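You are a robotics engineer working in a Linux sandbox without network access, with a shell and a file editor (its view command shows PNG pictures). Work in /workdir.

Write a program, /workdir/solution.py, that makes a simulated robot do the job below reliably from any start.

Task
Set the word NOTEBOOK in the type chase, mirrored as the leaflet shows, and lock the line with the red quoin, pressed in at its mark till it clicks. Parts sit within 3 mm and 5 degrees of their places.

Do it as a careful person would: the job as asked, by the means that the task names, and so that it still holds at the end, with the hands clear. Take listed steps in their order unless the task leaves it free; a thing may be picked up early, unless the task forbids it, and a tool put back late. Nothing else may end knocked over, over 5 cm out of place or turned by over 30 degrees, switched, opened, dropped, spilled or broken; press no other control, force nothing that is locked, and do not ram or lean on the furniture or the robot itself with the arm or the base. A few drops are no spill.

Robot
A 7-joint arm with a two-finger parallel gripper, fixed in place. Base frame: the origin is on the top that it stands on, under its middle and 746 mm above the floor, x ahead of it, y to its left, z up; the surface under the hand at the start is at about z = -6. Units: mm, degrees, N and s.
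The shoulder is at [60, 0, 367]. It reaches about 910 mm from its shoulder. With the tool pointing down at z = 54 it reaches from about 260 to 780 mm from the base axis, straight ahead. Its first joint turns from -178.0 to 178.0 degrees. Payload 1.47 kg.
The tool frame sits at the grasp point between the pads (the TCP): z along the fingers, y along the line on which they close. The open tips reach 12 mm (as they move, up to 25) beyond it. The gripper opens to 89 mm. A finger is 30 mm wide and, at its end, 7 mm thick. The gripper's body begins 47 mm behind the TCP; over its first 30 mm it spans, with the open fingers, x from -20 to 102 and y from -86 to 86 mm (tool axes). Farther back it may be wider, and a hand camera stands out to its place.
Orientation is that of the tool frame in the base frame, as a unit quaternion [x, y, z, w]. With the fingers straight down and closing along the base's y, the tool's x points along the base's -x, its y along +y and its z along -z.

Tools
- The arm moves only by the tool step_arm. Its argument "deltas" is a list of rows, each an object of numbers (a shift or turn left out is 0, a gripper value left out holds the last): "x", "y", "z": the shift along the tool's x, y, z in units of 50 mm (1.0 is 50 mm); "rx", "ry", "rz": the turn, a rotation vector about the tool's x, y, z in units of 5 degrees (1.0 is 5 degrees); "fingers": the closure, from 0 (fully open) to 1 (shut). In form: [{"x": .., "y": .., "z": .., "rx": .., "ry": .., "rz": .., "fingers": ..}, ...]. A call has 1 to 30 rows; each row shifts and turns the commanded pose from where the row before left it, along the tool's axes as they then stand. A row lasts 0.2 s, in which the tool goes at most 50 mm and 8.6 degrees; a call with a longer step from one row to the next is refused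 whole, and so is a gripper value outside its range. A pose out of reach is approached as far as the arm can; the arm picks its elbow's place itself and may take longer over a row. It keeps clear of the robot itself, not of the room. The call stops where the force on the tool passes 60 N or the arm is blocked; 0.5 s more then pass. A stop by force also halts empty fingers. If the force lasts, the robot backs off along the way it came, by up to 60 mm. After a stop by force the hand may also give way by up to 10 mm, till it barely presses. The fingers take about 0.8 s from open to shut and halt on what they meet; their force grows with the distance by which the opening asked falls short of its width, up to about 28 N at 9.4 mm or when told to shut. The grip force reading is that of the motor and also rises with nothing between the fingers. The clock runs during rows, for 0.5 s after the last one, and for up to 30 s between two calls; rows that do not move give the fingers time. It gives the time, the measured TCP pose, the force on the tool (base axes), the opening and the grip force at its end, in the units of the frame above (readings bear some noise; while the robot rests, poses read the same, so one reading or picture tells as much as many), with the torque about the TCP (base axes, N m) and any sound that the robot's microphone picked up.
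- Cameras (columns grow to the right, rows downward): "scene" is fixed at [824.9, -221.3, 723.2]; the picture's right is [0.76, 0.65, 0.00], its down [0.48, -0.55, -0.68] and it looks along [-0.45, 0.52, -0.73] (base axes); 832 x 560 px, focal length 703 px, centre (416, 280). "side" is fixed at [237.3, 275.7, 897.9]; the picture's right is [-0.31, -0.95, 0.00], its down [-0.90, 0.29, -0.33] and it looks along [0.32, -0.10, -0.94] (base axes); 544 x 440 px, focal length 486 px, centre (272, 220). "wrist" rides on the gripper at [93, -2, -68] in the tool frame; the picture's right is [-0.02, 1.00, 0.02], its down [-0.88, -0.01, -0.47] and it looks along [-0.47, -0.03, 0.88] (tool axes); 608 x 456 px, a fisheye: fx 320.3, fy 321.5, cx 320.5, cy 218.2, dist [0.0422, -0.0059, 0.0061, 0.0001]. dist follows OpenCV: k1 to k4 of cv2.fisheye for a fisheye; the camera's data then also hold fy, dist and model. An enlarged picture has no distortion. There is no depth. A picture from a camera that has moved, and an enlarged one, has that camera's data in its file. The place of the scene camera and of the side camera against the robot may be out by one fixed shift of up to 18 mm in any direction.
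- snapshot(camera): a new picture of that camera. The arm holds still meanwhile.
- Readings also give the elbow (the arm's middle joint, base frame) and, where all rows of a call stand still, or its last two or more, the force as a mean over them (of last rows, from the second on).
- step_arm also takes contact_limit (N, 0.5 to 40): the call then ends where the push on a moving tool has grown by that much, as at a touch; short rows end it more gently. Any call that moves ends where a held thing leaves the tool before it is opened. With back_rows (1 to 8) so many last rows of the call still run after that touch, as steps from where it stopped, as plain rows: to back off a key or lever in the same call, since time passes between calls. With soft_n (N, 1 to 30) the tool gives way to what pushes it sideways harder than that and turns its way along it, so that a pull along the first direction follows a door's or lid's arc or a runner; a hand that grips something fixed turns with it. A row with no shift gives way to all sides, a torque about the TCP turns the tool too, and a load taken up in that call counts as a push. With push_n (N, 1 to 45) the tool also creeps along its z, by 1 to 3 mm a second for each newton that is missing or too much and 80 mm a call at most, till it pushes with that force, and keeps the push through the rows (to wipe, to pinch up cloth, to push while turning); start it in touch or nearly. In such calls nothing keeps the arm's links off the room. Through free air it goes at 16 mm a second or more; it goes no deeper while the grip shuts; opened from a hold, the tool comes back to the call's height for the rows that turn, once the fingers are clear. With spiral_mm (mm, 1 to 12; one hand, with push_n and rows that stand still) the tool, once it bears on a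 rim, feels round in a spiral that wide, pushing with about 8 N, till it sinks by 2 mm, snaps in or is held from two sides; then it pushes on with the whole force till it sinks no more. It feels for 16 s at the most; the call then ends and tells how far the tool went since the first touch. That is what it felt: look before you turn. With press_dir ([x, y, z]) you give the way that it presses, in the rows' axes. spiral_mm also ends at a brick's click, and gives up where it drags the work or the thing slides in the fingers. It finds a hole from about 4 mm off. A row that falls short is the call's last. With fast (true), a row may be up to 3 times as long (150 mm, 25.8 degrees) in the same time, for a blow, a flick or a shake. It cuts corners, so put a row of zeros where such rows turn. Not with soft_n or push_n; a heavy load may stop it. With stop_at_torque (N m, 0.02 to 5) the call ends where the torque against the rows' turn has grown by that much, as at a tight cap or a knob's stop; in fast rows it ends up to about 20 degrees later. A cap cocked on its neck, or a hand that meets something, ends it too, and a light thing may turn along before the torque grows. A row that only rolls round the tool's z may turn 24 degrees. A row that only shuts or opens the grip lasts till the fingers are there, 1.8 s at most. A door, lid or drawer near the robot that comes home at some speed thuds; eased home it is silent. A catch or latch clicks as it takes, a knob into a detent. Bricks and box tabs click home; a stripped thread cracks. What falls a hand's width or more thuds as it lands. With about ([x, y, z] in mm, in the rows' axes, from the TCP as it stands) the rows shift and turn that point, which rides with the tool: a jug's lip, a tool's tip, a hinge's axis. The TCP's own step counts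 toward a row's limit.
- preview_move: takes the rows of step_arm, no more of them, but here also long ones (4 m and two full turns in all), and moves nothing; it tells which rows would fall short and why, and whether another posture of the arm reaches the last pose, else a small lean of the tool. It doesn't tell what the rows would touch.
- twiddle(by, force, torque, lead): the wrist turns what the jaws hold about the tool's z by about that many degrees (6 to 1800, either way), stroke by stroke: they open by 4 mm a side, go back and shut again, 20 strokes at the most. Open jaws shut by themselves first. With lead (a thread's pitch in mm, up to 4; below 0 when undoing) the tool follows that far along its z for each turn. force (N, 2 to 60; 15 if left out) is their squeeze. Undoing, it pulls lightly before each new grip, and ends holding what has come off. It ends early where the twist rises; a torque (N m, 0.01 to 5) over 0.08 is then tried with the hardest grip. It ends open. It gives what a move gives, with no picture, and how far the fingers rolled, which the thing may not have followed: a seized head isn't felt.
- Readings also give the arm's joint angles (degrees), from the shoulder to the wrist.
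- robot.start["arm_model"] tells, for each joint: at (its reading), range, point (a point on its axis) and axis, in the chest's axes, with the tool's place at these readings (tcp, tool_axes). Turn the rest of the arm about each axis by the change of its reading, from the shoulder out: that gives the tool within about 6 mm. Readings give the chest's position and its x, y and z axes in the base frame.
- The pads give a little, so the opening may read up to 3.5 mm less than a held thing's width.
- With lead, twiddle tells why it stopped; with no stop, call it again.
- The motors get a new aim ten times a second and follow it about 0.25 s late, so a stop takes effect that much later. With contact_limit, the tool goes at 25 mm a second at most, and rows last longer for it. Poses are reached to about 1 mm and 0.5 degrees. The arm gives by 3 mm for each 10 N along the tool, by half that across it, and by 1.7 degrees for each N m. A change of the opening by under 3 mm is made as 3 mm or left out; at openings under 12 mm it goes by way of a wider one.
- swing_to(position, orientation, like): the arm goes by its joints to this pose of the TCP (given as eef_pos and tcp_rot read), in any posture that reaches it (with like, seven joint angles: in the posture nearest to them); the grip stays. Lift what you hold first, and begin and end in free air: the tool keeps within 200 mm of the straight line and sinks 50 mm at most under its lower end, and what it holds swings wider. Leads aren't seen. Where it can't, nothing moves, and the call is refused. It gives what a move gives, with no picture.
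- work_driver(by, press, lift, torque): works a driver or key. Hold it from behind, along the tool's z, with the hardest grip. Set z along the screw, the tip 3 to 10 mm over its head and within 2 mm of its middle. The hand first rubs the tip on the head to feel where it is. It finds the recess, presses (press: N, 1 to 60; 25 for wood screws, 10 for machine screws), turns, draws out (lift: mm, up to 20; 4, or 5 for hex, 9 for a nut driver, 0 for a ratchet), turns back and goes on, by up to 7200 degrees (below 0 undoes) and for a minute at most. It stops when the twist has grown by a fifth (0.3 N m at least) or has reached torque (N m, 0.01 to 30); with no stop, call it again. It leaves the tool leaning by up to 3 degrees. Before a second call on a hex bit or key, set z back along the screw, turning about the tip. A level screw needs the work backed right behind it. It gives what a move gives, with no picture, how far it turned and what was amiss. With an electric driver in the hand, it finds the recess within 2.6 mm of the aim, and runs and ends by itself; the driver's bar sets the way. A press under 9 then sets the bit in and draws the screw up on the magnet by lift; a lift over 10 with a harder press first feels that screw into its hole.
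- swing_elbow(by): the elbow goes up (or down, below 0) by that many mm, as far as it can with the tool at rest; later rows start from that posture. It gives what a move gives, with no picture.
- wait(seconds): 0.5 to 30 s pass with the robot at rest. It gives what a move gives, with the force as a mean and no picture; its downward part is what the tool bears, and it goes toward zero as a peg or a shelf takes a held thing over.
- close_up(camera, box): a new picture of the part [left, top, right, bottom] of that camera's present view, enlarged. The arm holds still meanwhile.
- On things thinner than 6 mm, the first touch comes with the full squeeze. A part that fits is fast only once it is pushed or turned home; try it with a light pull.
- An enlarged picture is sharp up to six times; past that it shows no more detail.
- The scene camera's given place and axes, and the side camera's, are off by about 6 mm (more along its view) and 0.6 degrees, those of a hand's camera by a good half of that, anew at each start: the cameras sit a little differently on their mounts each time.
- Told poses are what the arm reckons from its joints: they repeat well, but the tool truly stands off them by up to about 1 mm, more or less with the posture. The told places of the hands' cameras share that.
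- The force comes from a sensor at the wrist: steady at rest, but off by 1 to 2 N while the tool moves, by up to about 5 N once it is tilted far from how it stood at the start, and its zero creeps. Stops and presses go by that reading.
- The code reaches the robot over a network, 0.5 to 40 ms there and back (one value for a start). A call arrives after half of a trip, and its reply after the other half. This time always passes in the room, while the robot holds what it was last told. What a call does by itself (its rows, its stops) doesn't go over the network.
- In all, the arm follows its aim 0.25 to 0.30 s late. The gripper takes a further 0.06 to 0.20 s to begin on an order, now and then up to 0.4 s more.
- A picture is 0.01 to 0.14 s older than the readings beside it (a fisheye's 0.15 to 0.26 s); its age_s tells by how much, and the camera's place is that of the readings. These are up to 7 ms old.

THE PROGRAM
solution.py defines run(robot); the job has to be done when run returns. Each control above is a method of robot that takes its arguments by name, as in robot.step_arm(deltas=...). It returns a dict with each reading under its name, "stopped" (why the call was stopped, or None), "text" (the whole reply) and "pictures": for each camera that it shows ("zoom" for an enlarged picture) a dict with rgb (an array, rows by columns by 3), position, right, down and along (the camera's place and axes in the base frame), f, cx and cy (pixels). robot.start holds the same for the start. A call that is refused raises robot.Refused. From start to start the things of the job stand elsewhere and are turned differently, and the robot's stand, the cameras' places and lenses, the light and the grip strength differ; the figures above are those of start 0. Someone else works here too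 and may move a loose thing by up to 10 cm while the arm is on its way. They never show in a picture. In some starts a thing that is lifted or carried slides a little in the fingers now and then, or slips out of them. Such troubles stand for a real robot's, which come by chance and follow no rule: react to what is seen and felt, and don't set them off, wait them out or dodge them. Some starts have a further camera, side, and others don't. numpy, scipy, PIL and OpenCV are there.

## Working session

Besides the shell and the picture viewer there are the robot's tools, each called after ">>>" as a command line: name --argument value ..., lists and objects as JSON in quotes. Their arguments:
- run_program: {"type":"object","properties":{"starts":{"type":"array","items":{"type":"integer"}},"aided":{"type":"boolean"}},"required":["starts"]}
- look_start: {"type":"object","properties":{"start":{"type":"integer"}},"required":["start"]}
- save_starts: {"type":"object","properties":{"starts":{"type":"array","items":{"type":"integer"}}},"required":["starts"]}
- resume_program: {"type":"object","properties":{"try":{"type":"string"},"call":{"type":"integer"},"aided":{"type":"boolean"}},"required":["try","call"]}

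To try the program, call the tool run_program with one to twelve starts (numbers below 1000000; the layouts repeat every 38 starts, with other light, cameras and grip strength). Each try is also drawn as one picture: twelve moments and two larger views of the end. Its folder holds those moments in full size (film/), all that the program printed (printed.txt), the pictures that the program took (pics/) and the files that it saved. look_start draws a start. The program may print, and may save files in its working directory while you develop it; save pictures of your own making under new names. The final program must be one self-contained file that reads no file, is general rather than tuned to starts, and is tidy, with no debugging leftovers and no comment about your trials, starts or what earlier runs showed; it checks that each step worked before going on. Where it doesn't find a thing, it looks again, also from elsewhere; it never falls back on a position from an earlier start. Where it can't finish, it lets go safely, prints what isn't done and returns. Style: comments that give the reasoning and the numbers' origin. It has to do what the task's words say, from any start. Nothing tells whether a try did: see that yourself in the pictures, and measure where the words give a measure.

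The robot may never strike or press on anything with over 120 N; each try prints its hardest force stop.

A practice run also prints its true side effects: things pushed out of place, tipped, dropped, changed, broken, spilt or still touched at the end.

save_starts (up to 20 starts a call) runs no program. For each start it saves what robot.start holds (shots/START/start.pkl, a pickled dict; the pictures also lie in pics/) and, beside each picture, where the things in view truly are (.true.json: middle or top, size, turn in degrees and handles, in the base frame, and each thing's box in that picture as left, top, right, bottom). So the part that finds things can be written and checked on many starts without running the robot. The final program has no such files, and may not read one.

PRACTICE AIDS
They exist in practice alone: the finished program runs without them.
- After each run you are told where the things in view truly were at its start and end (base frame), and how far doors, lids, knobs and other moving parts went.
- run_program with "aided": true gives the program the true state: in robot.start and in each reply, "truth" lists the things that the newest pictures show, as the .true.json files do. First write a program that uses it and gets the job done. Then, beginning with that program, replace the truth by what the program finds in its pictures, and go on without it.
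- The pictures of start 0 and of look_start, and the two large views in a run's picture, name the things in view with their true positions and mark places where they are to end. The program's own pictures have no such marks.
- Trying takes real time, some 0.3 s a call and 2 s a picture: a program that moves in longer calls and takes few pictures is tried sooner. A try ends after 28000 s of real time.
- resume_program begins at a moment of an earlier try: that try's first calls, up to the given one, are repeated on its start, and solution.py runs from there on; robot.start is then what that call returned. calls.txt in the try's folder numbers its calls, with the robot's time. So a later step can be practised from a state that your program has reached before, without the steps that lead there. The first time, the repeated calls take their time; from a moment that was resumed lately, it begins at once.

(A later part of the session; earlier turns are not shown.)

```bash
cd /workdir && cat src/40_pieces.py src/45_survey.py
```

```text
# ------------------------------------------------------------------ type and quoin

# A piece's frame: origin in the middle of its body, axes as the chase's once it is set.
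# Sizes and glyph shapes are measured in calibrated close-ups, at the chase's nominal scale.
WORD, QUOIN = 'NOTEBOOK', 'quoin'
WIDTH = {'N': 17.0, 'O': 18.5, 'T': 15.4, 'E': 13.7, 'B': 16.1, 'K': 17.7, 'A': 19.3, 'D': 20.0, 'L': 12.8, 'P': 14.2}
DEPTH, BODY, RELIEF = 21.1, 21.5, 1.9
QUOIN_SIZE, TAPER = (16.0, 20.7, 36.0), (3.0, 7.0)
SYMMETRIC = ('N', 'O', QUOIN)           # these look and fit the same after half a turn
GLYPH_STEP = 0.1
# Levels of a fit's certainty. The right letter mostly reaches 0.9, a similar one 0.8, a chance pattern 0.65.
PLAIN, SURE = 0.86, 0.68
LIKELY = 0.58                           # enough for a piece that is half hidden, or whose exact size isn't known
RESTING = (3, 3, 0.2, 0.3, 0.3, 8)      # the freedom (mm, degrees) of a piece that stays on its face


@functools.cache
def glyph(letter):
    """The mirrored glyph as a mask over +-16 mm, columns along x and rows along y."""
    x, y = np.meshgrid(ticks(16, GLYPH_STEP), ticks(16, GLYPH_STEP))
    w, h, t = WIDTH[letter] / 2 - 1.4, 8.25, 2.6

    def bar(low, left=-w):
        return (y > low) & (y < low + t) & (x > left)

    def slant(x0, y0, x1, y1, across):
        return (abs(x - x0 - (y - y0) * (x1 - x0) / (y1 - y0)) < across / 2) & ((y - y0) * (y - y1) <= 0)

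    def bowl(low, high, left, run, right=99):
        dx, dy, b = np.maximum(np.maximum(left + run - x, x - right + run), 0), y - (low + high) / 2, (high - low) / 2
        return (np.hypot(dx / run, dy / b) < 1) & (np.hypot(dx / (run - t), dy / (b - t)) > 1)

    stem = x > w - t
    shape = {'N': lambda: stem | (x < t - w) | slant(-5.8, -h, 5.8, h, 3.4),
             'O': lambda: bowl(-h, h, -w, w, w),
             'T': lambda: bar(h - t) | (abs(x) < t / 2),
             'E': lambda: stem | bar(-h) | bar(-1.0, -3.7) | bar(h - t),
             'B': lambda: stem | bowl(-0.85, h, -5.4, 4.55) | bowl(-h, 1.75, -w, 5.0),
             'K': lambda: stem | slant(-6.2, h, 5.2, -1.4, 4.3) | slant(-6.4, -h, 0.4, 0.4, 3.4),
             'A': lambda: slant(-6.8, -h, 0, h, 2.9) | slant(6.8, -h, 0, h, 2.9) | bar(-4.5, -4.5) & (x < 4.5),
             'D': lambda: stem | bowl(-h, h, -w, h),
             'L': lambda: stem | bar(-h),
             'P': lambda: stem | bowl(-2.3, h, -w, 5.3)}[letter]()
    return (shape & (abs(x) < w) & (abs(y) < h)).astype(np.float32)


@functools.cache
def glyph_outline(letter):
    """Points along the glyph's outline, about a millimetre apart, and the outline's direction."""
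    points, along = [], []
    for contour in cv2.findContours(glyph(letter).astype(np.uint8), cv2.RETR_LIST, cv2.CHAIN_APPROX_NONE)[0]:
        line = np.pad(contour[::-1, 0] * GLYPH_STEP - 16, ((0, 0), (0, 1)))
        ahead, behind = unit(np.roll(line, -5, 0) - line), unit(line - np.roll(line, 5, 0))
        keep = np.flatnonzero((ahead * behind).sum(1) > 0.9)[::10]
        along.append(unit(ahead + behind)[keep])
        points.append(line[keep] + np.cross(along[-1], UP) * GLYPH_STEP / 2)
    return np.vstack(points), np.vstack(along)


@functools.cache
def glyph_pattern(letter, yaw, step):
    """The turned glyph and its face, for correlating with a flat picture of that step."""
    x, y = np.meshgrid(ticks(13, step), ticks(13, step))
    local = (np.dstack([x, y, 0 * x]) @ turn('z', yaw))[..., :2]
    pattern = sample(cv2.GaussianBlur(glyph(letter), (0, 0), 0.6 * step / GLYPH_STEP), (local + 16) / GLYPH_STEP)
    return pattern, (abs(local) < [WIDTH[letter] / 2 - 0.3, DEPTH / 2 - 0.6]).all(-1)


def glyph_cue(rgb):
    """The glyph is brighter than its face, above all in red and green."""
    return np.log(rgb[..., :2].mean(-1) + 15)


def prism_edges(profile, half_depth, count):
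    """Points on the edges of an anticlockwise (x, z) profile drawn out along y.

    With each point come the edge's direction and the normals of the two faces that meet there.
    """
    corners = np.insert(np.array(profile, float), 1, 0, axis=1)
    following, y = np.roll(corners, -1, 0), np.array([0.0, 1.0, 0.0])
    normals = unit(np.cross(y, following - corners))
    edges = [(a - half_depth * y, a + half_depth * y, m, n) for a, m, n in zip(corners, np.roll(normals, 1, 0), normals)]
    edges += [(a + side * half_depth * y, b + side * half_depth * y, n, side * y)
              for a, b, n in zip(corners, following, normals) for side in BOTH]
    a, b, m, n = np.repeat(np.array(edges), count, 0).transpose(1, 0, 2)
    share = np.tile((np.arange(count) + 1) / (count + 1), len(edges))[:, None]
    return a + share * (b - a), unit(b - a), np.stack([m, n], 1)


class Piece(Box):
    """A letter, the quoin, or (kind None) a block whose face has not been read."""

    def __init__(self, kind, pose, scale, half=None):
        if half is None:
            half = scale * np.array(QUOIN_SIZE if kind == QUOIN else (WIDTH[kind], DEPTH, BODY)) / 2
        super().__init__(pose, half)
        self.kind, self.scale = kind, scale

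    def at(self, pose):
        return Piece(self.kind, pose, self.scale, self.half)

    @property
    def name(self):
        return self.kind or 'a block'

    @property
    def face(self):
        """The plane of the glyph's top."""
        return self.pose @ Pose([0, 0, self.half[2] + RELIEF * self.scale])

    @property
    def bulk(self):
        """The room it takes, with the glyph's relief."""
        extra = UP * (0 if self.kind == QUOIN else RELIEF * self.scale / 2)
        return Box(self.pose @ Pose(extra), self.half + extra)

    @property
    def upright(self):
        return self.pose.R[2, 2] > np.cos(np.radians(8))

    @property
    def footing(self):
        """Half sizes for judging which way it tips: the quoin's foot is tapered."""
        return self.half - [TAPER[0] * (self.kind == QUOIN), 0, 0]

    def levelled(self):
        """Turned about its middle so that the face on which it would come to rest is level."""
        axis = (abs(self.pose.R[2]) / self.footing).argmax()
        top = self.pose.R[:, axis] * np.sign(self.pose.R[2, axis])
        return self.at(Pose(self.pose.p, Rotation.align_vectors([UP], [top])[0].as_matrix() @ self.pose.R))

    def edges(self):
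        x, y, z = self.half - [0.09, 0.09, 0]       # bevelled edges show that much inside the true size
        dx, dz = np.multiply(TAPER, self.scale)
        foot = [(-x, dz - z), (dx - x, -z), (x - dx, -z), (x, dz - z)] if self.kind == QUOIN else [(-x, -z), (x, -z)]
        return prism_edges([*foot, (x, z), (-x, z)], y, 10)

    def facing(self, view):
        return unit(view.pose.p - self.face.p) @ self.pose.R[:, 2]

    def likeness(self, view):
        """How well the picture shows this glyph at this very place, from -1 to 1."""
        step = 0.5
        rgb, _ = view.flat(self.face, 13 * self.scale, 13 * self.scale, step * self.scale)
        pattern, face = glyph_pattern(self.kind, 0, step)
        # Seen aslant, the relief's flanks show, and so does whatever lies beyond the face: both are left out.
        sight, grid = self.face.local(view.pose.p), np.indices(face.shape).T
        deeper = [grid - share * RELIEF / step * sight[:2] / sight[2] for share in (0.25, 0.5, 0.75, 1)]
        bare = (np.max([sample(pattern, at) for at in deeper], 0) < 0.3) & (sample(np.float32(face), deeper[-1]) > 0.5)
        return float(correlate(glyph_cue(rgb), pattern, bare | (pattern > 0.5), floor=0.05)[0, 0])


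def match_glyphs(view, plane, half, yaws=range(0, 360, 10), step=0.7):
    """The best place of each letter's glyph on a plane within +-half: (score, letter, pose), best first."""
    found = {}
    for size in (0.89, 0.96, 1.03, 1.1):        # letters differ by some percent, and the plane's height is a guess
        image = glyph_cue(view.flat(plane, (half + 13) * size, (half + 13) * size, step * size)[0])
        for letter, yaw in itertools.product(WIDTH, yaws):
            score = correlate(image, *glyph_pattern(letter, yaw, step), floor=0.08)
            _, top, _, place = cv2.minMaxLoc(score)
            if top > found.get(letter, (-2,))[0]:
                shift = (np.array(place) - len(score) // 2) * step * size
                found[letter] = (top, letter, plane @ Pose([*shift, 0], turn('z', yaw)))
    return sorted(found.values(), key=lambda match: -match[0])


def fit_piece(piece, views, frame=np.eye(3), spread=(3, 3, 3, 8, 8, 8)):
    """Fits the piece's edges to the pictures; gives it and the share of its edges borne out.

    spread tells how freely it may shift along and turn about the axes of frame.
    """
    points, along, normals = piece.edges()
    spread = np.array(spread, float)

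    def placed(x):
        return Pose(piece.pose.p + frame @ x[:3], spin(frame @ x[3:]) @ piece.pose.R)

    def seek(view, pose, reach):
        sight = unit(pose.local(view.pose.p) - points)
        shown = (normals @ sight[..., None]).max((1, 2)) > 0.12
        parts = [(points[shown], along[shown], None, max(3 * view.grain, 0.025))]
        if piece.kind in WIDTH and piece.at(pose).facing(view) > 0.3:
            line, way = glyph_outline(piece.kind)
            line = line * piece.scale + UP * (piece.half[2] + RELIEF * piece.scale)
            # Where the relief's flank shows, it is unclear which of its two edges is found.
            clean = np.cross(way, UP) @ unit(pose.local(view.pose.p)) < 0.12
            parts.append((line[clean], way[clean], glyph_cue, 0.1))
        for model, way, cue, least in parts:
            free = ~view.hidden(pose(model))
            if free.any():
                yield view, model[free], (*find_edges(view, pose(model[free]), way[free] @ pose.R.T, reach, cue), least)

    def residuals(x):
        pose = placed(x)
        return np.concatenate([[], *(misfit(view, pose(model), *edges) for view, model, edges in found)])

    x = np.zeros(6)
    for reach in (2.2, 1.2, 0.7, 0.5):
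        found = [part for view in views for part in seek(view, placed(x), reach)]
        for _ in range(2):
            x = robust_step(residuals, x, 0 * x, spread, 0.35 * reach)
    return piece.at(placed(x)), (abs(residuals(x)) < 0.35).sum() / max(sum(len(model) for _, model, _ in found), 15)


class EdgeMap:
    """For twelve directions, each pixel's distance (mm) from the nearest edge that runs that way."""

    def __init__(self, view, around):
        self.view = view
        self.shrink = min(1.0, 3.5 / view.px_per_mm(around))
        rgb = cv2.resize(view.rgb, None, fx=self.shrink, fy=self.shrink, interpolation=cv2.INTER_AREA)
        self.rgb = cv2.GaussianBlur(rgb, (0, 0), 0.9)
        dx, dy = (cv2.Sobel(evened(self.rgb), cv2.CV_32F, *order) for order in ((1, 0), (0, 1)))
        size = np.sqrt((dx ** 2 + dy ** 2).sum(-1))
        angle = 0.5 * np.arctan2(2 * (dx * dy).sum(-1), (dx ** 2 - dy ** 2).sum(-1))
        # The thresholds lie some three and five times over the grain of a plain surface.
        edges = cv2.Canny(*((500 * size * f(angle)).astype(np.int16) for f in (np.cos, np.sin)), 90, 170, L2gradient=True) > 0
        self.distance = np.array([
            cv2.distanceTransform((~(edges & (np.cos(2 * (angle - k * np.pi / 12)) > 0.87))).astype(np.uint8), cv2.DIST_L2, 3)
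            for k in range(12)]).clip(0, 1000) / (self.shrink * view.px_per_mm(around))

    def index(self, points):
        pixels = (self.view.project(points) + 0.5) * self.shrink
        column, row = np.moveaxis(np.clip(pixels, 0, np.array(self.rgb.shape[1::-1]) - 1).astype(int), -1, 0)
        return row, column

    def score(self, p, R, half, soft, colour):
        """For a stack of cuboids: how near their visible edges are to the picture's, plus their faces' colour."""
        points, along, normals = prism_edges([(-1, -1), (1, -1), (1, 1), (-1, 1)], 1, 3)
        to_world = half[:, :, None] * R.transpose(0, 2, 1)
        sight = unit(((self.view.pose.p - p)[:, None] @ R)[:, 0])
        shown = np.clip(8 * (normals @ sight.T).max(1).T, 0, 1)
        way = self.view.project(p[:, None] + R.transpose(0, 2, 1)) - self.view.project(p)[:, None]
        direction = np.round(np.arctan2(way[..., 0], -way[..., 1]) * 12 / np.pi).astype(int)[:, abs(along).argmax(1)] % 12
        near = 1 / (1 + (self.distance[(direction, *self.index(p[:, None] + points @ to_world))] / soft) ** 2)
        inside = colour(self.rgb[self.index(p[:, None] + 0.7 * points[1::3] @ to_world)])
        return (near * shown).sum(1) / shown.sum(1) + 0.3 * inside.mean(1)


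def brassy(rgb):
    return np.clip(warmth(rgb) / 0.5, 0, 1)


def reddish(rgb):
    return np.clip(redness(rgb) / 0.3, 0, 1)


def search_cuboid(views, around, sizes, colour, level):
    """The cuboid near around that best explains the pictures, by an annealed random search.

    sizes are the least and greatest half sizes; with level, it rests on one of its faces.
    """
    maps, rng, n = [EdgeMap(view, around) for view in views], np.random.default_rng(0), 12000
    p, half = around + rng.normal(size=(n, 3)) * [6, 6, 4], rng.uniform(*sizes, size=(n, 3))
    R = turn('z', rng.uniform(0, 180, n)) @ np.array([np.eye(3), turn('x', 90), turn('y', 90)])[rng.integers(3, size=n)]
    if not level:
        R = Rotation.random(n, random_state=0).as_matrix()
    for soft, kept in zip(np.geomspace(2.5, 0.4, 14), np.geomspace(400, 8, 14).astype(int)):
        score = np.mean([edges.score(p, R, half, soft, colour) for edges in maps], 0)
        # Each brood sends on only its best, so that rival solutions stay alive for a while.
        best = np.arange(0, len(p), 12) + score.reshape(-1, 12).argmax(1)
        best = np.repeat(best[np.argsort(-score[best])[:kept]], 12)
        p, R, half, top = p[best], R[best], half[best], score[best[0]]
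        noise = rng.normal(size=(3, len(p), 3)) * 0.5 * soft * (np.arange(len(p)) % 12 > 0)[:, None]
        p, half = p + noise[0], np.clip(half + noise[1] / 2, *sizes)
        R = spin(5 * noise[2] * (UP if level else 1)) @ R
    return Box(Pose(p[0], R[0]), half[0]), top


def certainty(piece, support, views):
    """Up to 1: how well edges and glyph bear a fitted piece out."""
    views = [view for view in views if piece.kind in WIDTH and piece.facing(view) > 0.35]
    if not views:
        return support
    weights = [piece.facing(view) - 0.3 for view in views]
    return (support + np.average([piece.likeness(view) for view in views], weights=weights)) / 2


def best_fit(guesses, views, **options):
    """Fits each guess; gives the certainty of the best and that piece."""
    fits = [fit_piece(guess, views, **options) for guess in guesses]
    return max([(certainty(*fit, views), fit[0]) for fit in fits], key=lambda fit: fit[0], default=(0.0, None))


def letters_under(face, letter, scale):
    """Letters that the word doesn't need have sizes of their own."""
    return [Piece(letter, face @ Pose([0, 0, -size * (BODY / 2 + RELIEF)]), size)
            for size in ([scale] if letter in WORD else [0.94, 0.98, 1.02, 1.06])]


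def best_reading(guesses, views, scale, **options):
    """As best_fit, but a middling fit has to beat all other letters: a D is much like an O, and an L is part of an E."""
    sure, piece = best_fit(guesses, views, **options)
    if LIKELY < sure < PLAIN:
        rivals = match_glyphs(max(views, key=piece.facing), piece.face, 7)[:5]
        guesses = [piece] + [guess for _, letter, face in rivals for guess in letters_under(face, letter, scale)]
        return best_fit(guesses, views, **options)
    return sure, piece


def standing_letters(views, spot, table, scale):
    """Guesses for an upright letter near the spot: read in the steepest view, its height from the others."""
    steepest = max(views, key=lambda view: unit(view.pose.p - spot)[2])
    guesses = []
    for score, letter, face in match_glyphs(steepest, Pose(spot + 11 * UP), 17)[:4]:
        if score > 0.6:
            sight = steepest.pose.p - face.p
            # It may stand on anything from the table to the rails.
            heights = table + scale * (BODY + RELIEF) + np.arange(-3, 36, 1.0)
            faces = [face.shifted(sight * (z - face.p[2]) / sight[2]) for z in heights]
            face = max(faces, key=lambda face: sum(letters_under(face, letter, scale)[-1].likeness(view) for view in views))
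            guesses += letters_under(face, letter, scale)
    return guesses


def block_sides(block, scale):
    """The four ways in which a cuboid with its width along x can be a letter."""
    return [Piece(None, block.pose @ Pose(R=turn('x', roll)), scale, block.half) for roll in range(0, 360, 90)]


def block_letters(block, views, scale):
    """Guesses for the letter on whichever side of the cuboid shows a glyph."""
    guesses = []
    for side in block_sides(block, scale):
        view = max(views, key=side.facing)
        if side.facing(view) > 0.4:
            for score, letter, face in match_glyphs(view, side.face, 3, (0, 180), step=0.5)[:3]:
                if score > 0.5:
                    guesses += letters_under(Pose(side.face.p, face.R), letter, scale)
    return guesses


def find_cuboid(views, spot, scale, red):
    """The best cuboid of the quoin's or a letter's size near the spot, or None. Real ones score about 1."""
    sizes = [QUOIN_SIZE] * 2 if red else [(width, DEPTH, DEPTH) for width in (12.5, 20.5)]
    block, score = max((search_cuboid(views, spot, scale * np.array(sizes) / 2, reddish if red else brassy, level)
                        for level in (True, False)), key=lambda found: found[1])
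    return block if score > 0.72 else None


def find_again(piece, view, tool=None):
    """The piece's certainty and pose, after it may have slid and turned: where it rests, or in that tool's fingers."""
    if tool:        # one picture hardly tells its distance, but a held piece slides mostly toward the tips
        frame, spread, reach = tool.R @ turn('x', 90), (0.17, 3, 1, 0.3, 0.3, 3), (3, 12, 36)
    else:
        frame, spread, reach = np.eye(3), RESTING, (8, 8, 21)
    found = best_fit([piece], [view], frame=frame, spread=spread)
    if found[0] > 0.78:
        return found
    x, y, angle = (grid.ravel() for grid in np.meshgrid(*map(ticks, reach, (1, 1, 3))))
    p, R = piece.pose.p + np.column_stack([x, y, 0 * x]) @ frame.T, spin(np.outer(angle, frame[:, 2])) @ piece.pose.R
    score = EdgeMap(view, piece.pose.p).score(p, R, np.tile(piece.half, (len(p), 1)), 0.8, reddish if piece.kind == QUOIN else brassy)
    fits = [found]
    for _ in range(8):
        i = (score - abs(angle) / 500).argmax()
        fits.append(best_fit([piece.at(Pose(p[i], R[i]))], [view], frame=frame, spread=spread))
        score[(norm(p - p[i]) < 3) & (abs(angle - angle[i]) < 10)] = 0
    # In one picture a cuboid turned toward the eye can look much like one turned away: a large turn needs better proof.
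    return max(fits, key=lambda fit: fit[0] - piece.pose.angle_to(fit[1].pose) / 150)


def quoin_ends(block, scale):
    return [Piece(QUOIN, block.pose @ Pose(R=turn('x', roll)), scale) for roll in (0, 180)]


# ------------------------------------------------------------------ views from above

TRAY_HEIGHT, RIM_HEIGHT = 10.5, 4.5     # the trays' boards, and their pockets' rims on top
MAP_HALF, MAP_STEP = (561, 372), 1.5    # round the chase, up to the wall and just short of the table's front edge
LEAST_PATCH = 45.0                      # mm2; a piece's smallest patch has over 100


def map_points(plane):
    x, y = np.meshgrid(*(ticks(half, MAP_STEP) for half in MAP_HALF))
    return plane(np.dstack([x, y, 0 * x]))


def colour_maps(view, plane):
    """Warmth, redness and lightness on a plane, each against the table's, which fills most of any view."""
    rgb, seen = view.flat(plane, *MAP_HALF, MAP_STEP)
    rgb = cv2.GaussianBlur(rgb, (0, 0), 0.7)
    cues = np.array([warmth(rgb), redness(rgb), lightness(rgb)])
    table = seen & (cues[1] <= np.percentile(cues[1][seen], 40))
    return np.where(seen, cues - np.median(cues[:, table], 1)[:, None, None], np.nan)


def find_trays(views, ground):
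    """The trays' boards: large, warm in some view, and table-green in none. They lie square to the chase."""
    warm, red, light = np.swapaxes([colour_maps(view, ground.shifted(TRAY_HEIGHT * UP)) for view in views], 0, 1)
    wood = ((warm > 0.13).any(0) & ~((warm < 0.08) & (red < 0.03) & (light > -0.45)).any(0)).astype(np.uint8)
    solid = cv2.morphologyEx(cv2.morphologyEx(wood, cv2.MORPH_CLOSE, np.ones((15, 15))), cv2.MORPH_OPEN, np.ones((55, 55)))
    xs, ys = (ticks(half, MAP_STEP) for half in MAP_HALF)
    trays = []
    for left, top, width, height, _ in cv2.connectedComponentsWithStats(solid)[2][1:]:
        part = wood[top:top + height, left:left + width]
        columns, rows = left + np.flatnonzero(part.mean(0) > 0.6), top + np.flatnonzero(part.mean(1) > 0.6)
        if len(columns) and len(rows):
            trays.append(Box.spanning(ground, xs[columns[[0, -1]]], ys[rows[[0, -1]]], (-5, TRAY_HEIGHT)))
    return trays


def find_leaflet(views, ground):
    """The leaflet's foot (pose, half length): the long straight step from green to white behind the chase."""
    best = (150 * 0.015 / MAP_STEP, None)       # at least 150 mm of it have to show
    maps = np.array([colour_maps(view, ground)[1] for view in views], np.float32)
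    x, y = np.meshgrid(ticks(430, MAP_STEP), np.arange(100, 290, MAP_STEP))
    for yaw in ticks(20, 0.5):
        pixels = ((np.dstack([x, y, 0 * x]) @ turn('z', yaw).T)[..., :2] + MAP_HALF) / MAP_STEP
        red = np.array([sample(layer, pixels) for layer in maps])
        step = np.clip(red[:, 4:] - red[:, :-4], 0, 0.04)
        gain = np.nansum(step, 0) / np.maximum(np.isfinite(step).sum(0), 1) - 0.018
        total = gain.cumsum(1)
        run = total - np.minimum.accumulate(total, 1)
        row, end = np.unravel_index(run.argmax(), run.shape)
        if run[row, end] > best[0]:
            ends = x[0, [total[row, :end].argmin(), end]]
            foot = ground @ Pose(R=turn('z', yaw)) @ Pose([ends.mean(), y[row + 2, 0], 0])
            best = (run[row, end], (foot, np.ptp(ends) / 2))
    return best[1]


class Clues:
    """The brass and red patches of one view that nothing known accounts for yet."""

    def __init__(self, view, ground, trays, rails):
        self.eye, self.rails = view.pose.p, rails
        maps = colour_maps(view, ground)
        warm, red, _ = np.nan_to_num(maps)
        chosen = warm > 0.2
        # On wood, brass shows as warmer still; the rims' shaded sides do too, but only as thin lines.
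        broad = cv2.morphologyEx(warm, cv2.MORPH_OPEN, np.ones((3, 3)))[chosen]
        self.points = map_points(ground)[chosen]
        self.red = (red - 0.35 * warm > 0.21)[chosen]       # brass stays under 0.17, the quoin over 0.25
        self.open, self.height = np.ones(len(broad), bool), np.full(len(broad), 13.0)
        on_table = ~rails.hides(self.eye, self.points, 15)
        for tray in trays:
            over = tray.hides(self.eye, self.points, 3)
            if over.any():
                self.open[over] = broad[over] > np.median(broad[over]) + 0.13
                self.height[over] += 8
                on_table &= ~over
        mask = np.zeros(chosen.shape, np.uint8)
        mask[chosen] = on_table
        patches = cv2.connectedComponents(mask)[1][chosen]
        inside = cv2.erode(np.isfinite(maps[0]).astype(np.uint8), np.ones((5, 5)), borderValue=0)[chosen]
        # A patch as large as five pieces is something tall, a foil roll say, and one that runs out
        # of the picture may be. Such a thing stands where it is nearest to the eye.
        self.bulky, self.cut_off = [], []
        for label in np.flatnonzero(np.bincount(patches)[1:] * MAP_STEP ** 2 > LEAST_PATCH) + 1:
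            these = patches == label
            large = these.sum() * MAP_STEP ** 2 > 3000
            if large or not inside[these].all():
                foot = min(self.points[these], key=lambda point: norm(point - self.eye))
                box = Box(Pose(foot + 25 * unit((foot - self.eye) * [1, 1, 0])), [45, 45, 260])
                (self.bulky if large else self.cut_off).append(box)
                self.open[these] = False

    def explain(self, box, margin):
        self.open &= ~box.hides(self.eye, self.points, margin)

    def any_in(self, box):
        return (box.distance(self.points[self.open]) < 0).sum() * MAP_STEP ** 2 > LEAST_PATCH

    def area_of(self, box):
        return box.hides(self.eye, self.points[self.open], 1).sum() * MAP_STEP ** 2

    def strongest(self):
        """Area (mm2) of the densest patch, its place, and whether it is red."""
        points = self.points[self.open]
        if not len(points):
            return 0, None, False
        densest = points[cKDTree(points).query_ball_point(points, 14, return_length=True).argmax()]
        near = norm(points - densest) < 17
        middle = points[near].mean(0)
        sight = self.eye - middle
        # What shows of a piece on the chase is some 40 mm over the table.
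        spot = middle + sight * 40 / sight[2]
        if self.rails.distance(spot - 25 * UP) > -4:
            spot = middle + sight * self.height[self.open][near].mean() / sight[2]
        return near.sum() * MAP_STEP ** 2, spot, self.red[self.open][near].mean() > 0.4
```

```bash
cd /workdir && cat src/50_arm.py
```

```text
# ------------------------------------------------------------------ the arm

FULL_OPENING = 89.0
TIP = 25.4              # the tips' reach beyond the TCP at the openings used here
PAD = 15.5              # half a finger's width, with half a millimetre to spare
# The robot's own stand as the fixed cameras show it: deck, foot, first link and mast.
STAND = [Box.spanning(Pose(), (-170, 143), (-138, 210), (68, 106)),
         Box.spanning(Pose(), (-125, 125), (-90, 90), (-20, 70)),
         Box.spanning(Pose(), (-10, 130), (-70, 70), (100, 440)),
         Box.spanning(Pose(), (-140, -50), (120, 210), (100, 1000))]


class Trouble(Exception):
    """A step did not work out; the caller may look again and retry."""


class Refusal(Trouble):
    """The robot refused a call, and nothing moved."""


class OutOfReach(Trouble):
    """No grasp can be carried out on this piece as it lies."""


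class Moved(Trouble):
    """The piece was found a little way off, so the plan has to be made anew."""


def awkwardness(q):
    """Grows as the elbow swings aside or folds up, and as the wrist twists or bends back toward the forearm."""
    excess = np.array([abs(q[:, 2]), q[:, 3] - 160, abs(q[:, 4]) - 95, -q[:, 5] - 10, abs(q[:, 6]) - 130])
    return np.maximum(excess, 0).T @ (1 / np.array([40, 8, 25, 25, 25]))


class Kinematics:
    """The arm's joints, from the model given at the start. Everything works on stacks of poses."""

    def __init__(self, start):
        model = start['arm_model']
        chest = Pose(start['chest position'], np.transpose(start['chest axes']))
        self.zero = np.array(model['at'])
        self.low, self.high = np.transpose(model['range'])
        self.points, self.axes = chest(model['point']), unit(model['axis'] @ chest.R.T)
        self.tool = Pose(chest(model['tcp']), Rotation.from_quat(start['tcp_rot']).as_matrix())

    def forward(self, q):
        """Tool places and axes, and each joint's point and axis."""
        angles = np.radians(q - self.zero)[:, :, None, None]
        R, shift, points, axes = np.tile(np.eye(3), (len(q), 1, 1)), 0, [], []
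        for j, (point, axis) in enumerate(zip(self.points, self.axes)):
            points.append(R @ point + shift)
            axes.append(R @ axis)
            K = np.cross(np.eye(3), axis)
            R = R @ (np.eye(3) + np.sin(angles[:, j]) * K + (1 - np.cos(angles[:, j])) * (K @ K))
            shift = points[-1] - R @ point
        return R @ self.tool.p + shift, R @ self.tool.R, np.stack(points, 1), np.stack(axes, 1)

    def descend(self, p, R, q, rounds=30):
        """Damped least squares from the postures q; keeps the elbow up and off the joints' ends."""
        q = np.array(np.broadcast_to(q, (len(p), 7)), float)
        spare = np.array([10, 8, 10, 4, 10, 6, 12])
        low, high = self.low + spare, self.high - spare
        low[3] = 32     # straighter than this, the arm has no reach left for corrections
        for _ in range(rounds):
            at, axes_now, points, axes = self.forward(q)
            miss = np.hstack([(p - at) / 300, np.radians(spin_of(R @ axes_now.transpose(0, 2, 1)))])
            Jt = np.concatenate([np.cross(axes, at[:, None] - points) / 300, axes], 2)
            wish = np.clip(q, low, high)
            pull = 1.0 * (wish != q)
            wish[:, 2], pull[:, 2] = 0, 1e-3
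            normal = Jt @ Jt.transpose(0, 2, 1) + (pull[:, None] + 2e-3) * np.eye(7)
            move = np.linalg.solve(normal, Jt @ miss[..., None] + (pull * np.radians(wish - q))[..., None])[..., 0]
            q += np.degrees(move) / np.maximum(1, abs(move).max(1, keepdims=True) / 0.5)
        return q, (norm(miss) < 0.008) & (abs(np.clip(q, low, high) - q).max(1) < 3) & (abs(q[:, 2]) < 60)

    def solve(self, p, R, now):
        """The handiest posture for each pose and its cost, which is infinite out of reach."""
        seeds = np.tile(np.array([now, [0, 30, 0, 120, 0, 50, 0], [0, 45, 0, 140, 0, -45, 0]])[:, None], (1, len(p), 1))
        seeds[:, :, 0] = np.degrees(np.arctan2(p[:, 1], p[:, 0] - self.points[0, 0])) - seeds[:, :, 2]
        seeds, goals, axes = seeds.reshape(-1, 7), np.tile(p, (3, 1)), np.tile(R, (3, 1, 1))
        rest = self.forward(seeds)[1].transpose(0, 2, 1) @ axes
        roll = np.degrees(np.arctan2(rest[:, 1, 0] - rest[:, 0, 1], rest[:, 0, 0] + rest[:, 1, 1]))
        seeds[:, 6] = (seeds[:, 6] + roll + 180) % 360 - 180
        q, reached = self.descend(goals, axes, seeds)
        cost = np.where(reached, norm(q - now) / 200 + awkwardness(q), np.inf).reshape(3, -1)
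        return q.reshape(3, -1, 7)[cost.argmin(0), np.arange(len(p))], cost.min(0)


def hand_boxes(narrowest, widest):
    """Middles and half sizes of cuboids round the hand while its opening stays in that range.

    From close-ups of the hand; all but the fingers have some 5 mm added.
    """
    inner, outer = narrowest / 2, widest / 2
    spans = [((-20, 20), (-outer - 23, outer + 23), (-47, -12)),                      # links
             ((-11, 11), (-64 - 0.6 * outer, 64 + 0.6 * outer), (-80, -26)),          # knuckles
             ((-28, 34), (-56, 56), (-100, -41)), ((-43, 43), (-60, 60), (-200, -100)),   # body
             ((-61, -28), (-26, 26), (-122, -72))]                                    # box on its back
    for side in (-1, 1):
        spans.append(((-PAD, PAD), sorted((side * inner, side * (outer + 7))), (-15, TIP)))
        spans.append(((-8, 8), sorted((side * inner, side * (outer + 14))), (-15, TIP - 7)))
    spans = np.array(spans, float)
    return spans.mean(2), np.ptp(spans, axis=2) / 2


class Arm:
    """Moves the hand clear of the given obstacles and takes pictures with its camera."""

    def __init__(self, robot):
        self.robot, self.reading = robot, robot.start
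        self.kinematics = Kinematics(robot.start)
        self.aim = self.tool            # rows count from the commanded pose, not the measured one
        self.lens = View(robot.start['pictures']['wrist'])
        self.bracket = self.tool.inverse() @ self.lens.told
        self.mount = np.zeros(6)
        self.load = None                # the Box in the fingers, in the tool's frame
        self.at_rest = True
        self.clicked = False

    @property
    def tool(self):
        return Pose(self.reading['eef_pos'], Rotation.from_quat(self.reading['tcp_rot']).as_matrix())

    @property
    def joints(self):
        return np.array(self.reading['joint angles'], float)

    @property
    def opening(self):
        return self.reading['opening']

    @property
    def force(self):
        return np.array(self.reading['wrist_force'], float)

    @property
    def eye(self):
        """The camera in the tool's frame."""
        return self.bracket.nudged(self.mount)

    def call(self, name, **arguments):
        try:
            self.reading = getattr(self.robot, name)(**arguments)
        except self.robot.Refused as refusal:
            raise Refusal(f'{name} was refused: {refusal}') from None
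        self.at_rest = name == 'wait'
        self.clicked |= bool(re.search(r'heard:.*(click|snap)', self.reading['text']))
        stopped = self.reading['stopped']
        if self.load and 'left the tool' in (stopped or ''):
            name, self.load, self.aim = self.load.name, None, self.tool
            raise Trouble(f'{name} slipped out of the fingers')
        return stopped

    # -------------------------------------------------------------- clearance

    def hand_gap(self, p, R, obstacles, openings=None, load=None):
        """Least gap between hand (and load) and the obstacles, for each tool pose; 30 means clear."""
        middles, halves = hand_boxes(*(openings or (self.opening, self.opening)))
        camera = self.eye([0, 0, -13])      # the middle of its 26 mm housing, on a stalk from the body
        balls = p[:, None] + np.array([camera, (camera + [35, 0, -120]) / 2]) @ R.transpose(0, 2, 1)
        spine = p[:, None] + np.array([5, -50, -110, -170])[:, None] * R[:, None, :, 2]
        gap = np.full(len(p), 30.0)
        for box in obstacles:
            gap = np.minimum(gap, (box.distance(balls) - [26, 20]).min(1))
            near = np.flatnonzero((box.distance(spine).min(1) < 115) & (gap > -5))
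            if len(near):
                gap[near] = np.minimum(gap[near], box.gap(p[near], R[near], middles, halves))
                if load:
                    gap[near] = np.minimum(gap[near], box.gap(p[near] + R[near] @ load.pose.p, R[near] @ load.pose.R,
                                                              np.zeros((1, 3)), load.half[None]))
        return gap

    def link_gap(self, q, obstacles):
        """The same for wrist and forearm, as balls round their joints; the robot minds its own stand."""
        p, R, points, axes = self.kinematics.forward(q)
        elbow, wrist = points[:, 3], points[:, 4]
        housings = [points[:, 6], p - 262 * R[:, :, 2], wrist + 40 * axes[:, 5], wrist - 40 * axes[:, 5]]
        balls = np.stack(housings + [wrist + (elbow - wrist) * k for k in (0, 0.25, 0.5, 0.75, 1)], 1)
        return np.min([(box.distance(balls) - [60, 62, 58, 58, 70, 85, 85, 80, 80]).min(1)
                       for box in obstacles if box not in STAND], 0)

    def postures(self, p, R, obstacles):
        q, cost = self.kinematics.solve(p, R, self.joints)
        return q, np.where(self.link_gap(q, obstacles) > 10, cost, np.inf)

    def way_is_clear(self, chain, obstacles):
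        """Whether turning the joints evenly from posture to posture keeps a margin to the obstacles."""
        share = np.linspace(0, 1, int(abs(np.diff(chain, axis=0)).max() / 1.5) + 3)[:, None]
        q = np.vstack([a + (b - a) * share for a, b in zip(chain, chain[1:])])
        p, R = self.kinematics.forward(q)[:2]
        # A swing that sags or bulges more than this would be replaced by one that the robot chooses itself.
        for leg in p.reshape(-1, len(share), 3):
            if leg[:, 2].min() < leg[[0, -1], 2].min() - 35 or norm(leg - leg[0] - (leg[-1] - leg[0]) * share).max() > 150:
                return False
        gap = np.minimum(self.hand_gap(p, R, obstacles, load=self.load), self.link_gap(q, obstacles))
        # The ends may be close to something; in between the arm moves fast and strays farther from its path.
        wanted = np.minimum(min(gap[0], 12) + 0.1 * norm(p - p[0]), np.clip(gap[-1], 0, 12) + 0.1 * norm(p - p[-1]))
        return (gap >= np.minimum(wanted, 28) - 1).all()

    def way_up(self, tool, upward, rise, obstacles, opening, load=None):
        """A clear straight move from tool that gains rise mm, or None. It slants where the stand's deck overhangs."""
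        share = np.linspace(0, 1, 25)[:, None]
        R = np.tile(tool.R, (len(share), 1, 1))
        for slant in (0, 20, -20, 35, -35, 48, -48, 58, -58):
            way = spin(slant * tool.R[:, 1]) @ upward
            way *= rise / max(way[2], 0.3)
            gap = self.hand_gap(tool.p + share * way, R, obstacles, (opening, opening), load)
            if gap.min() > min(gap[0], 1) - 0.3 and gap[-1] > min(gap[0] + rise / 4, 8):
                return way
        return None

    # -------------------------------------------------------------- motion

    def swing(self, pose, q):
        """False if the robot finds no way there."""
        try:
            stopped = self.call('swing_to', position=pose.p.tolist(), like=q.tolist(),
                                orientation=Rotation.from_matrix(pose.R).as_quat().tolist())
        except Refusal:
            return False
        self.aim = pose
        if stopped or norm(self.tool.p - pose.p) > 5:
            self.aim = self.tool
            raise Trouble(f'a swing ended early: {stopped}')
        return True

    def routes(self, goal, q, obstacles):
        """Clear ways to the goal, lowest first, each a list of stations (pose, posture)."""
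        start, here = self.joints, self.tool.p
        if self.way_is_clear([start, q], obstacles):
            yield [(goal, q)]
        for height, shares in itertools.product((110, 160, 230, 320), ([0.5], [0], [1], [0, 1], [0, 0.33, 0.67, 1])):
            seeds = start + np.outer(shares, q - start)
            on_arc, R = self.kinematics.forward(seeds)[:2]
            for p in (here + np.outer(shares, goal.p - here), on_arc):
                p[:, 2] = np.maximum(p[:, 2], height)
                radius = norm(p[:, :2])[:, None]
                p[:, :2] *= np.clip(radius, 170 + height / 2, 920 - height * 1.2) / radius      # the reach at that height
                between, reached = self.kinematics.descend(p, R, seeds)
                if reached.all() and self.way_is_clear([start, *between, q], obstacles):
                    yield [*zip(map(Pose, p, R), between), (goal, q)]

    def travel(self, goal, obstacles):
        """Swings to the goal; False if there is no clear way that the robot accepts."""
        p, R, before = goal.p[None], goal.R[None], self.reading
        q, cost = self.postures(p, R, obstacles)
        if np.isfinite(cost[0]) and self.hand_gap(p, R, obstacles, load=self.load)[0] > 0:
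            for stations in itertools.islice(self.routes(goal, q[0], obstacles), 2):
                if all(self.swing(*station) for station in stations):
                    return True
                if self.reading is not before:
                    break
        return False

    def rows(self, waypoints, stride):
        """Rows of step_arm along straight lines through the waypoints, stride mm each at most."""
        rows, pose = [], self.aim
        for goal in waypoints:
            twist = spin_of(pose.R.T @ goal.R)
            n = int(max(norm(goal.p - pose.p) / stride, norm(twist) / 6)) + 1
            for i in range(n):
                shift = (goal.p - pose.p) @ pose.R @ spin(twist * i / n)
                rows.append(dict(zip(('x', 'y', 'z', 'rx', 'ry', 'rz'), (np.r_[shift / 50, twist / 5] / n).tolist())))
            pose = goal
        return rows

    def can_follow(self, waypoints):
        return 'fall short' not in self.robot.preview_move(deltas=self.rows(waypoints, 12))['text']

    def slide(self, goal, stride=15, **options):
        """Goes straight to the goal; gives why it stopped early, or None."""
        start, rows = self.aim, self.rows([goal], stride)
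        for i in range(0, len(rows), 30):
            stopped = self.call('step_arm', deltas=rows[i:i + 30], **options)
            if stopped:
                way = goal.p - start.p
                share = np.clip((self.tool.p - start.p) @ way / (way @ way + 1e-9), 0, 1)
                self.aim = Pose(start.p + share * way, start.R @ spin(share * spin_of(start.R.T @ goal.R)))
                if norm(self.aim.p - self.tool.p) > 4:
                    self.aim = self.tool
                return stopped
        self.aim = goal
        return None

    def unwind(self):
        """Rises over all that stands on a bench. A wrist rolled to its end forces the elbow aside, so both are eased."""
        tool, roll = self.tool, self.joints[6] - np.clip(self.joints[6], -60, 60)
        self.slide(Pose([*tool.p[:2], max(tool.p[2], 340)], tool.R), 25)
        if abs(self.joints[2]) > 30:
            self.slide(self.aim @ Pose(R=turn('z', -roll)))
            self.call('swing_elbow', by=300)

    def set_opening(self, width):
        self.call('step_arm', deltas=[{'fingers': float(np.clip(1 - width / FULL_OPENING, 0, 1))}])

    def settle(self):
        """Pictures lag by up to a quarter second and forces are steady only at rest."""
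        if not self.at_rest:
            self.call('wait', seconds=0.5)

    # -------------------------------------------------------------- looking

    def close_up(self, target, radius):
        """An enlarged wrist picture of the ball of that radius round the target."""
        self.settle()
        camera = self.tool @ self.eye
        middle = self.lens.project(target, camera)
        half = max(self.lens.f[0] * np.arctan(radius / norm(target - camera.p)), 40)
        middle = np.clip(middle, 20, self.lens.size - 20)
        box = np.r_[np.maximum(middle - half, 0), np.minimum(middle + half, self.lens.size)]
        view = View(self.robot.close_up(camera='wrist', box=box.astype(int).tolist())['pictures']['zoom'], self.mount)
        view.screens = [Box.spanning(self.tool, 14.5 * BOTH, sorted(side * (self.opening / 2 + np.array([0, 7]))), (-45, TIP - 1))
                        for side in BOTH]
        return view

    def point_camera(self, target, eyes, obstacles, heading=None):
        """Brings the camera to the first workable one of the places eyes, with the target in sight.

        heading, if given, is the way in which the camera should stand out from the hand.
        """
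        # The target lies 10 to 25 degrees inward of the tool's axis: in the picture, clear of the fingers.
        aims = np.array([turn('z', roll) @ turn('x', side) @ turn('y', inward)
                         for roll in range(0, 360, 24) for side in (-20, 0, 20) for inward in (10, 25)])
        for eye in eyes:
            R = Rotation.align_vectors([unit(target - eye)], [UP])[0].as_matrix() @ aims
            lean = np.degrees(np.arccos(-R[:, 2, 2]))
            keep = lean < 60
            if heading is not None:
                keep &= unit(R[:, :2, 0]) @ heading[:2] > 0.9
            R, lean = R[keep], lean[keep]
            p = eye - R @ self.eye.p
            keep = self.hand_gap(p, R, obstacles) > 18
            if not keep.any():
                continue
            p, R = p[keep], R[keep]
            cost = self.postures(p, R, obstacles)[1] + lean[keep] / 60
            for i in np.argsort(cost)[:3]:
                if np.isfinite(cost[i]) and self.travel(Pose(p[i], R[i]), obstacles):
                    return True
        return False
```

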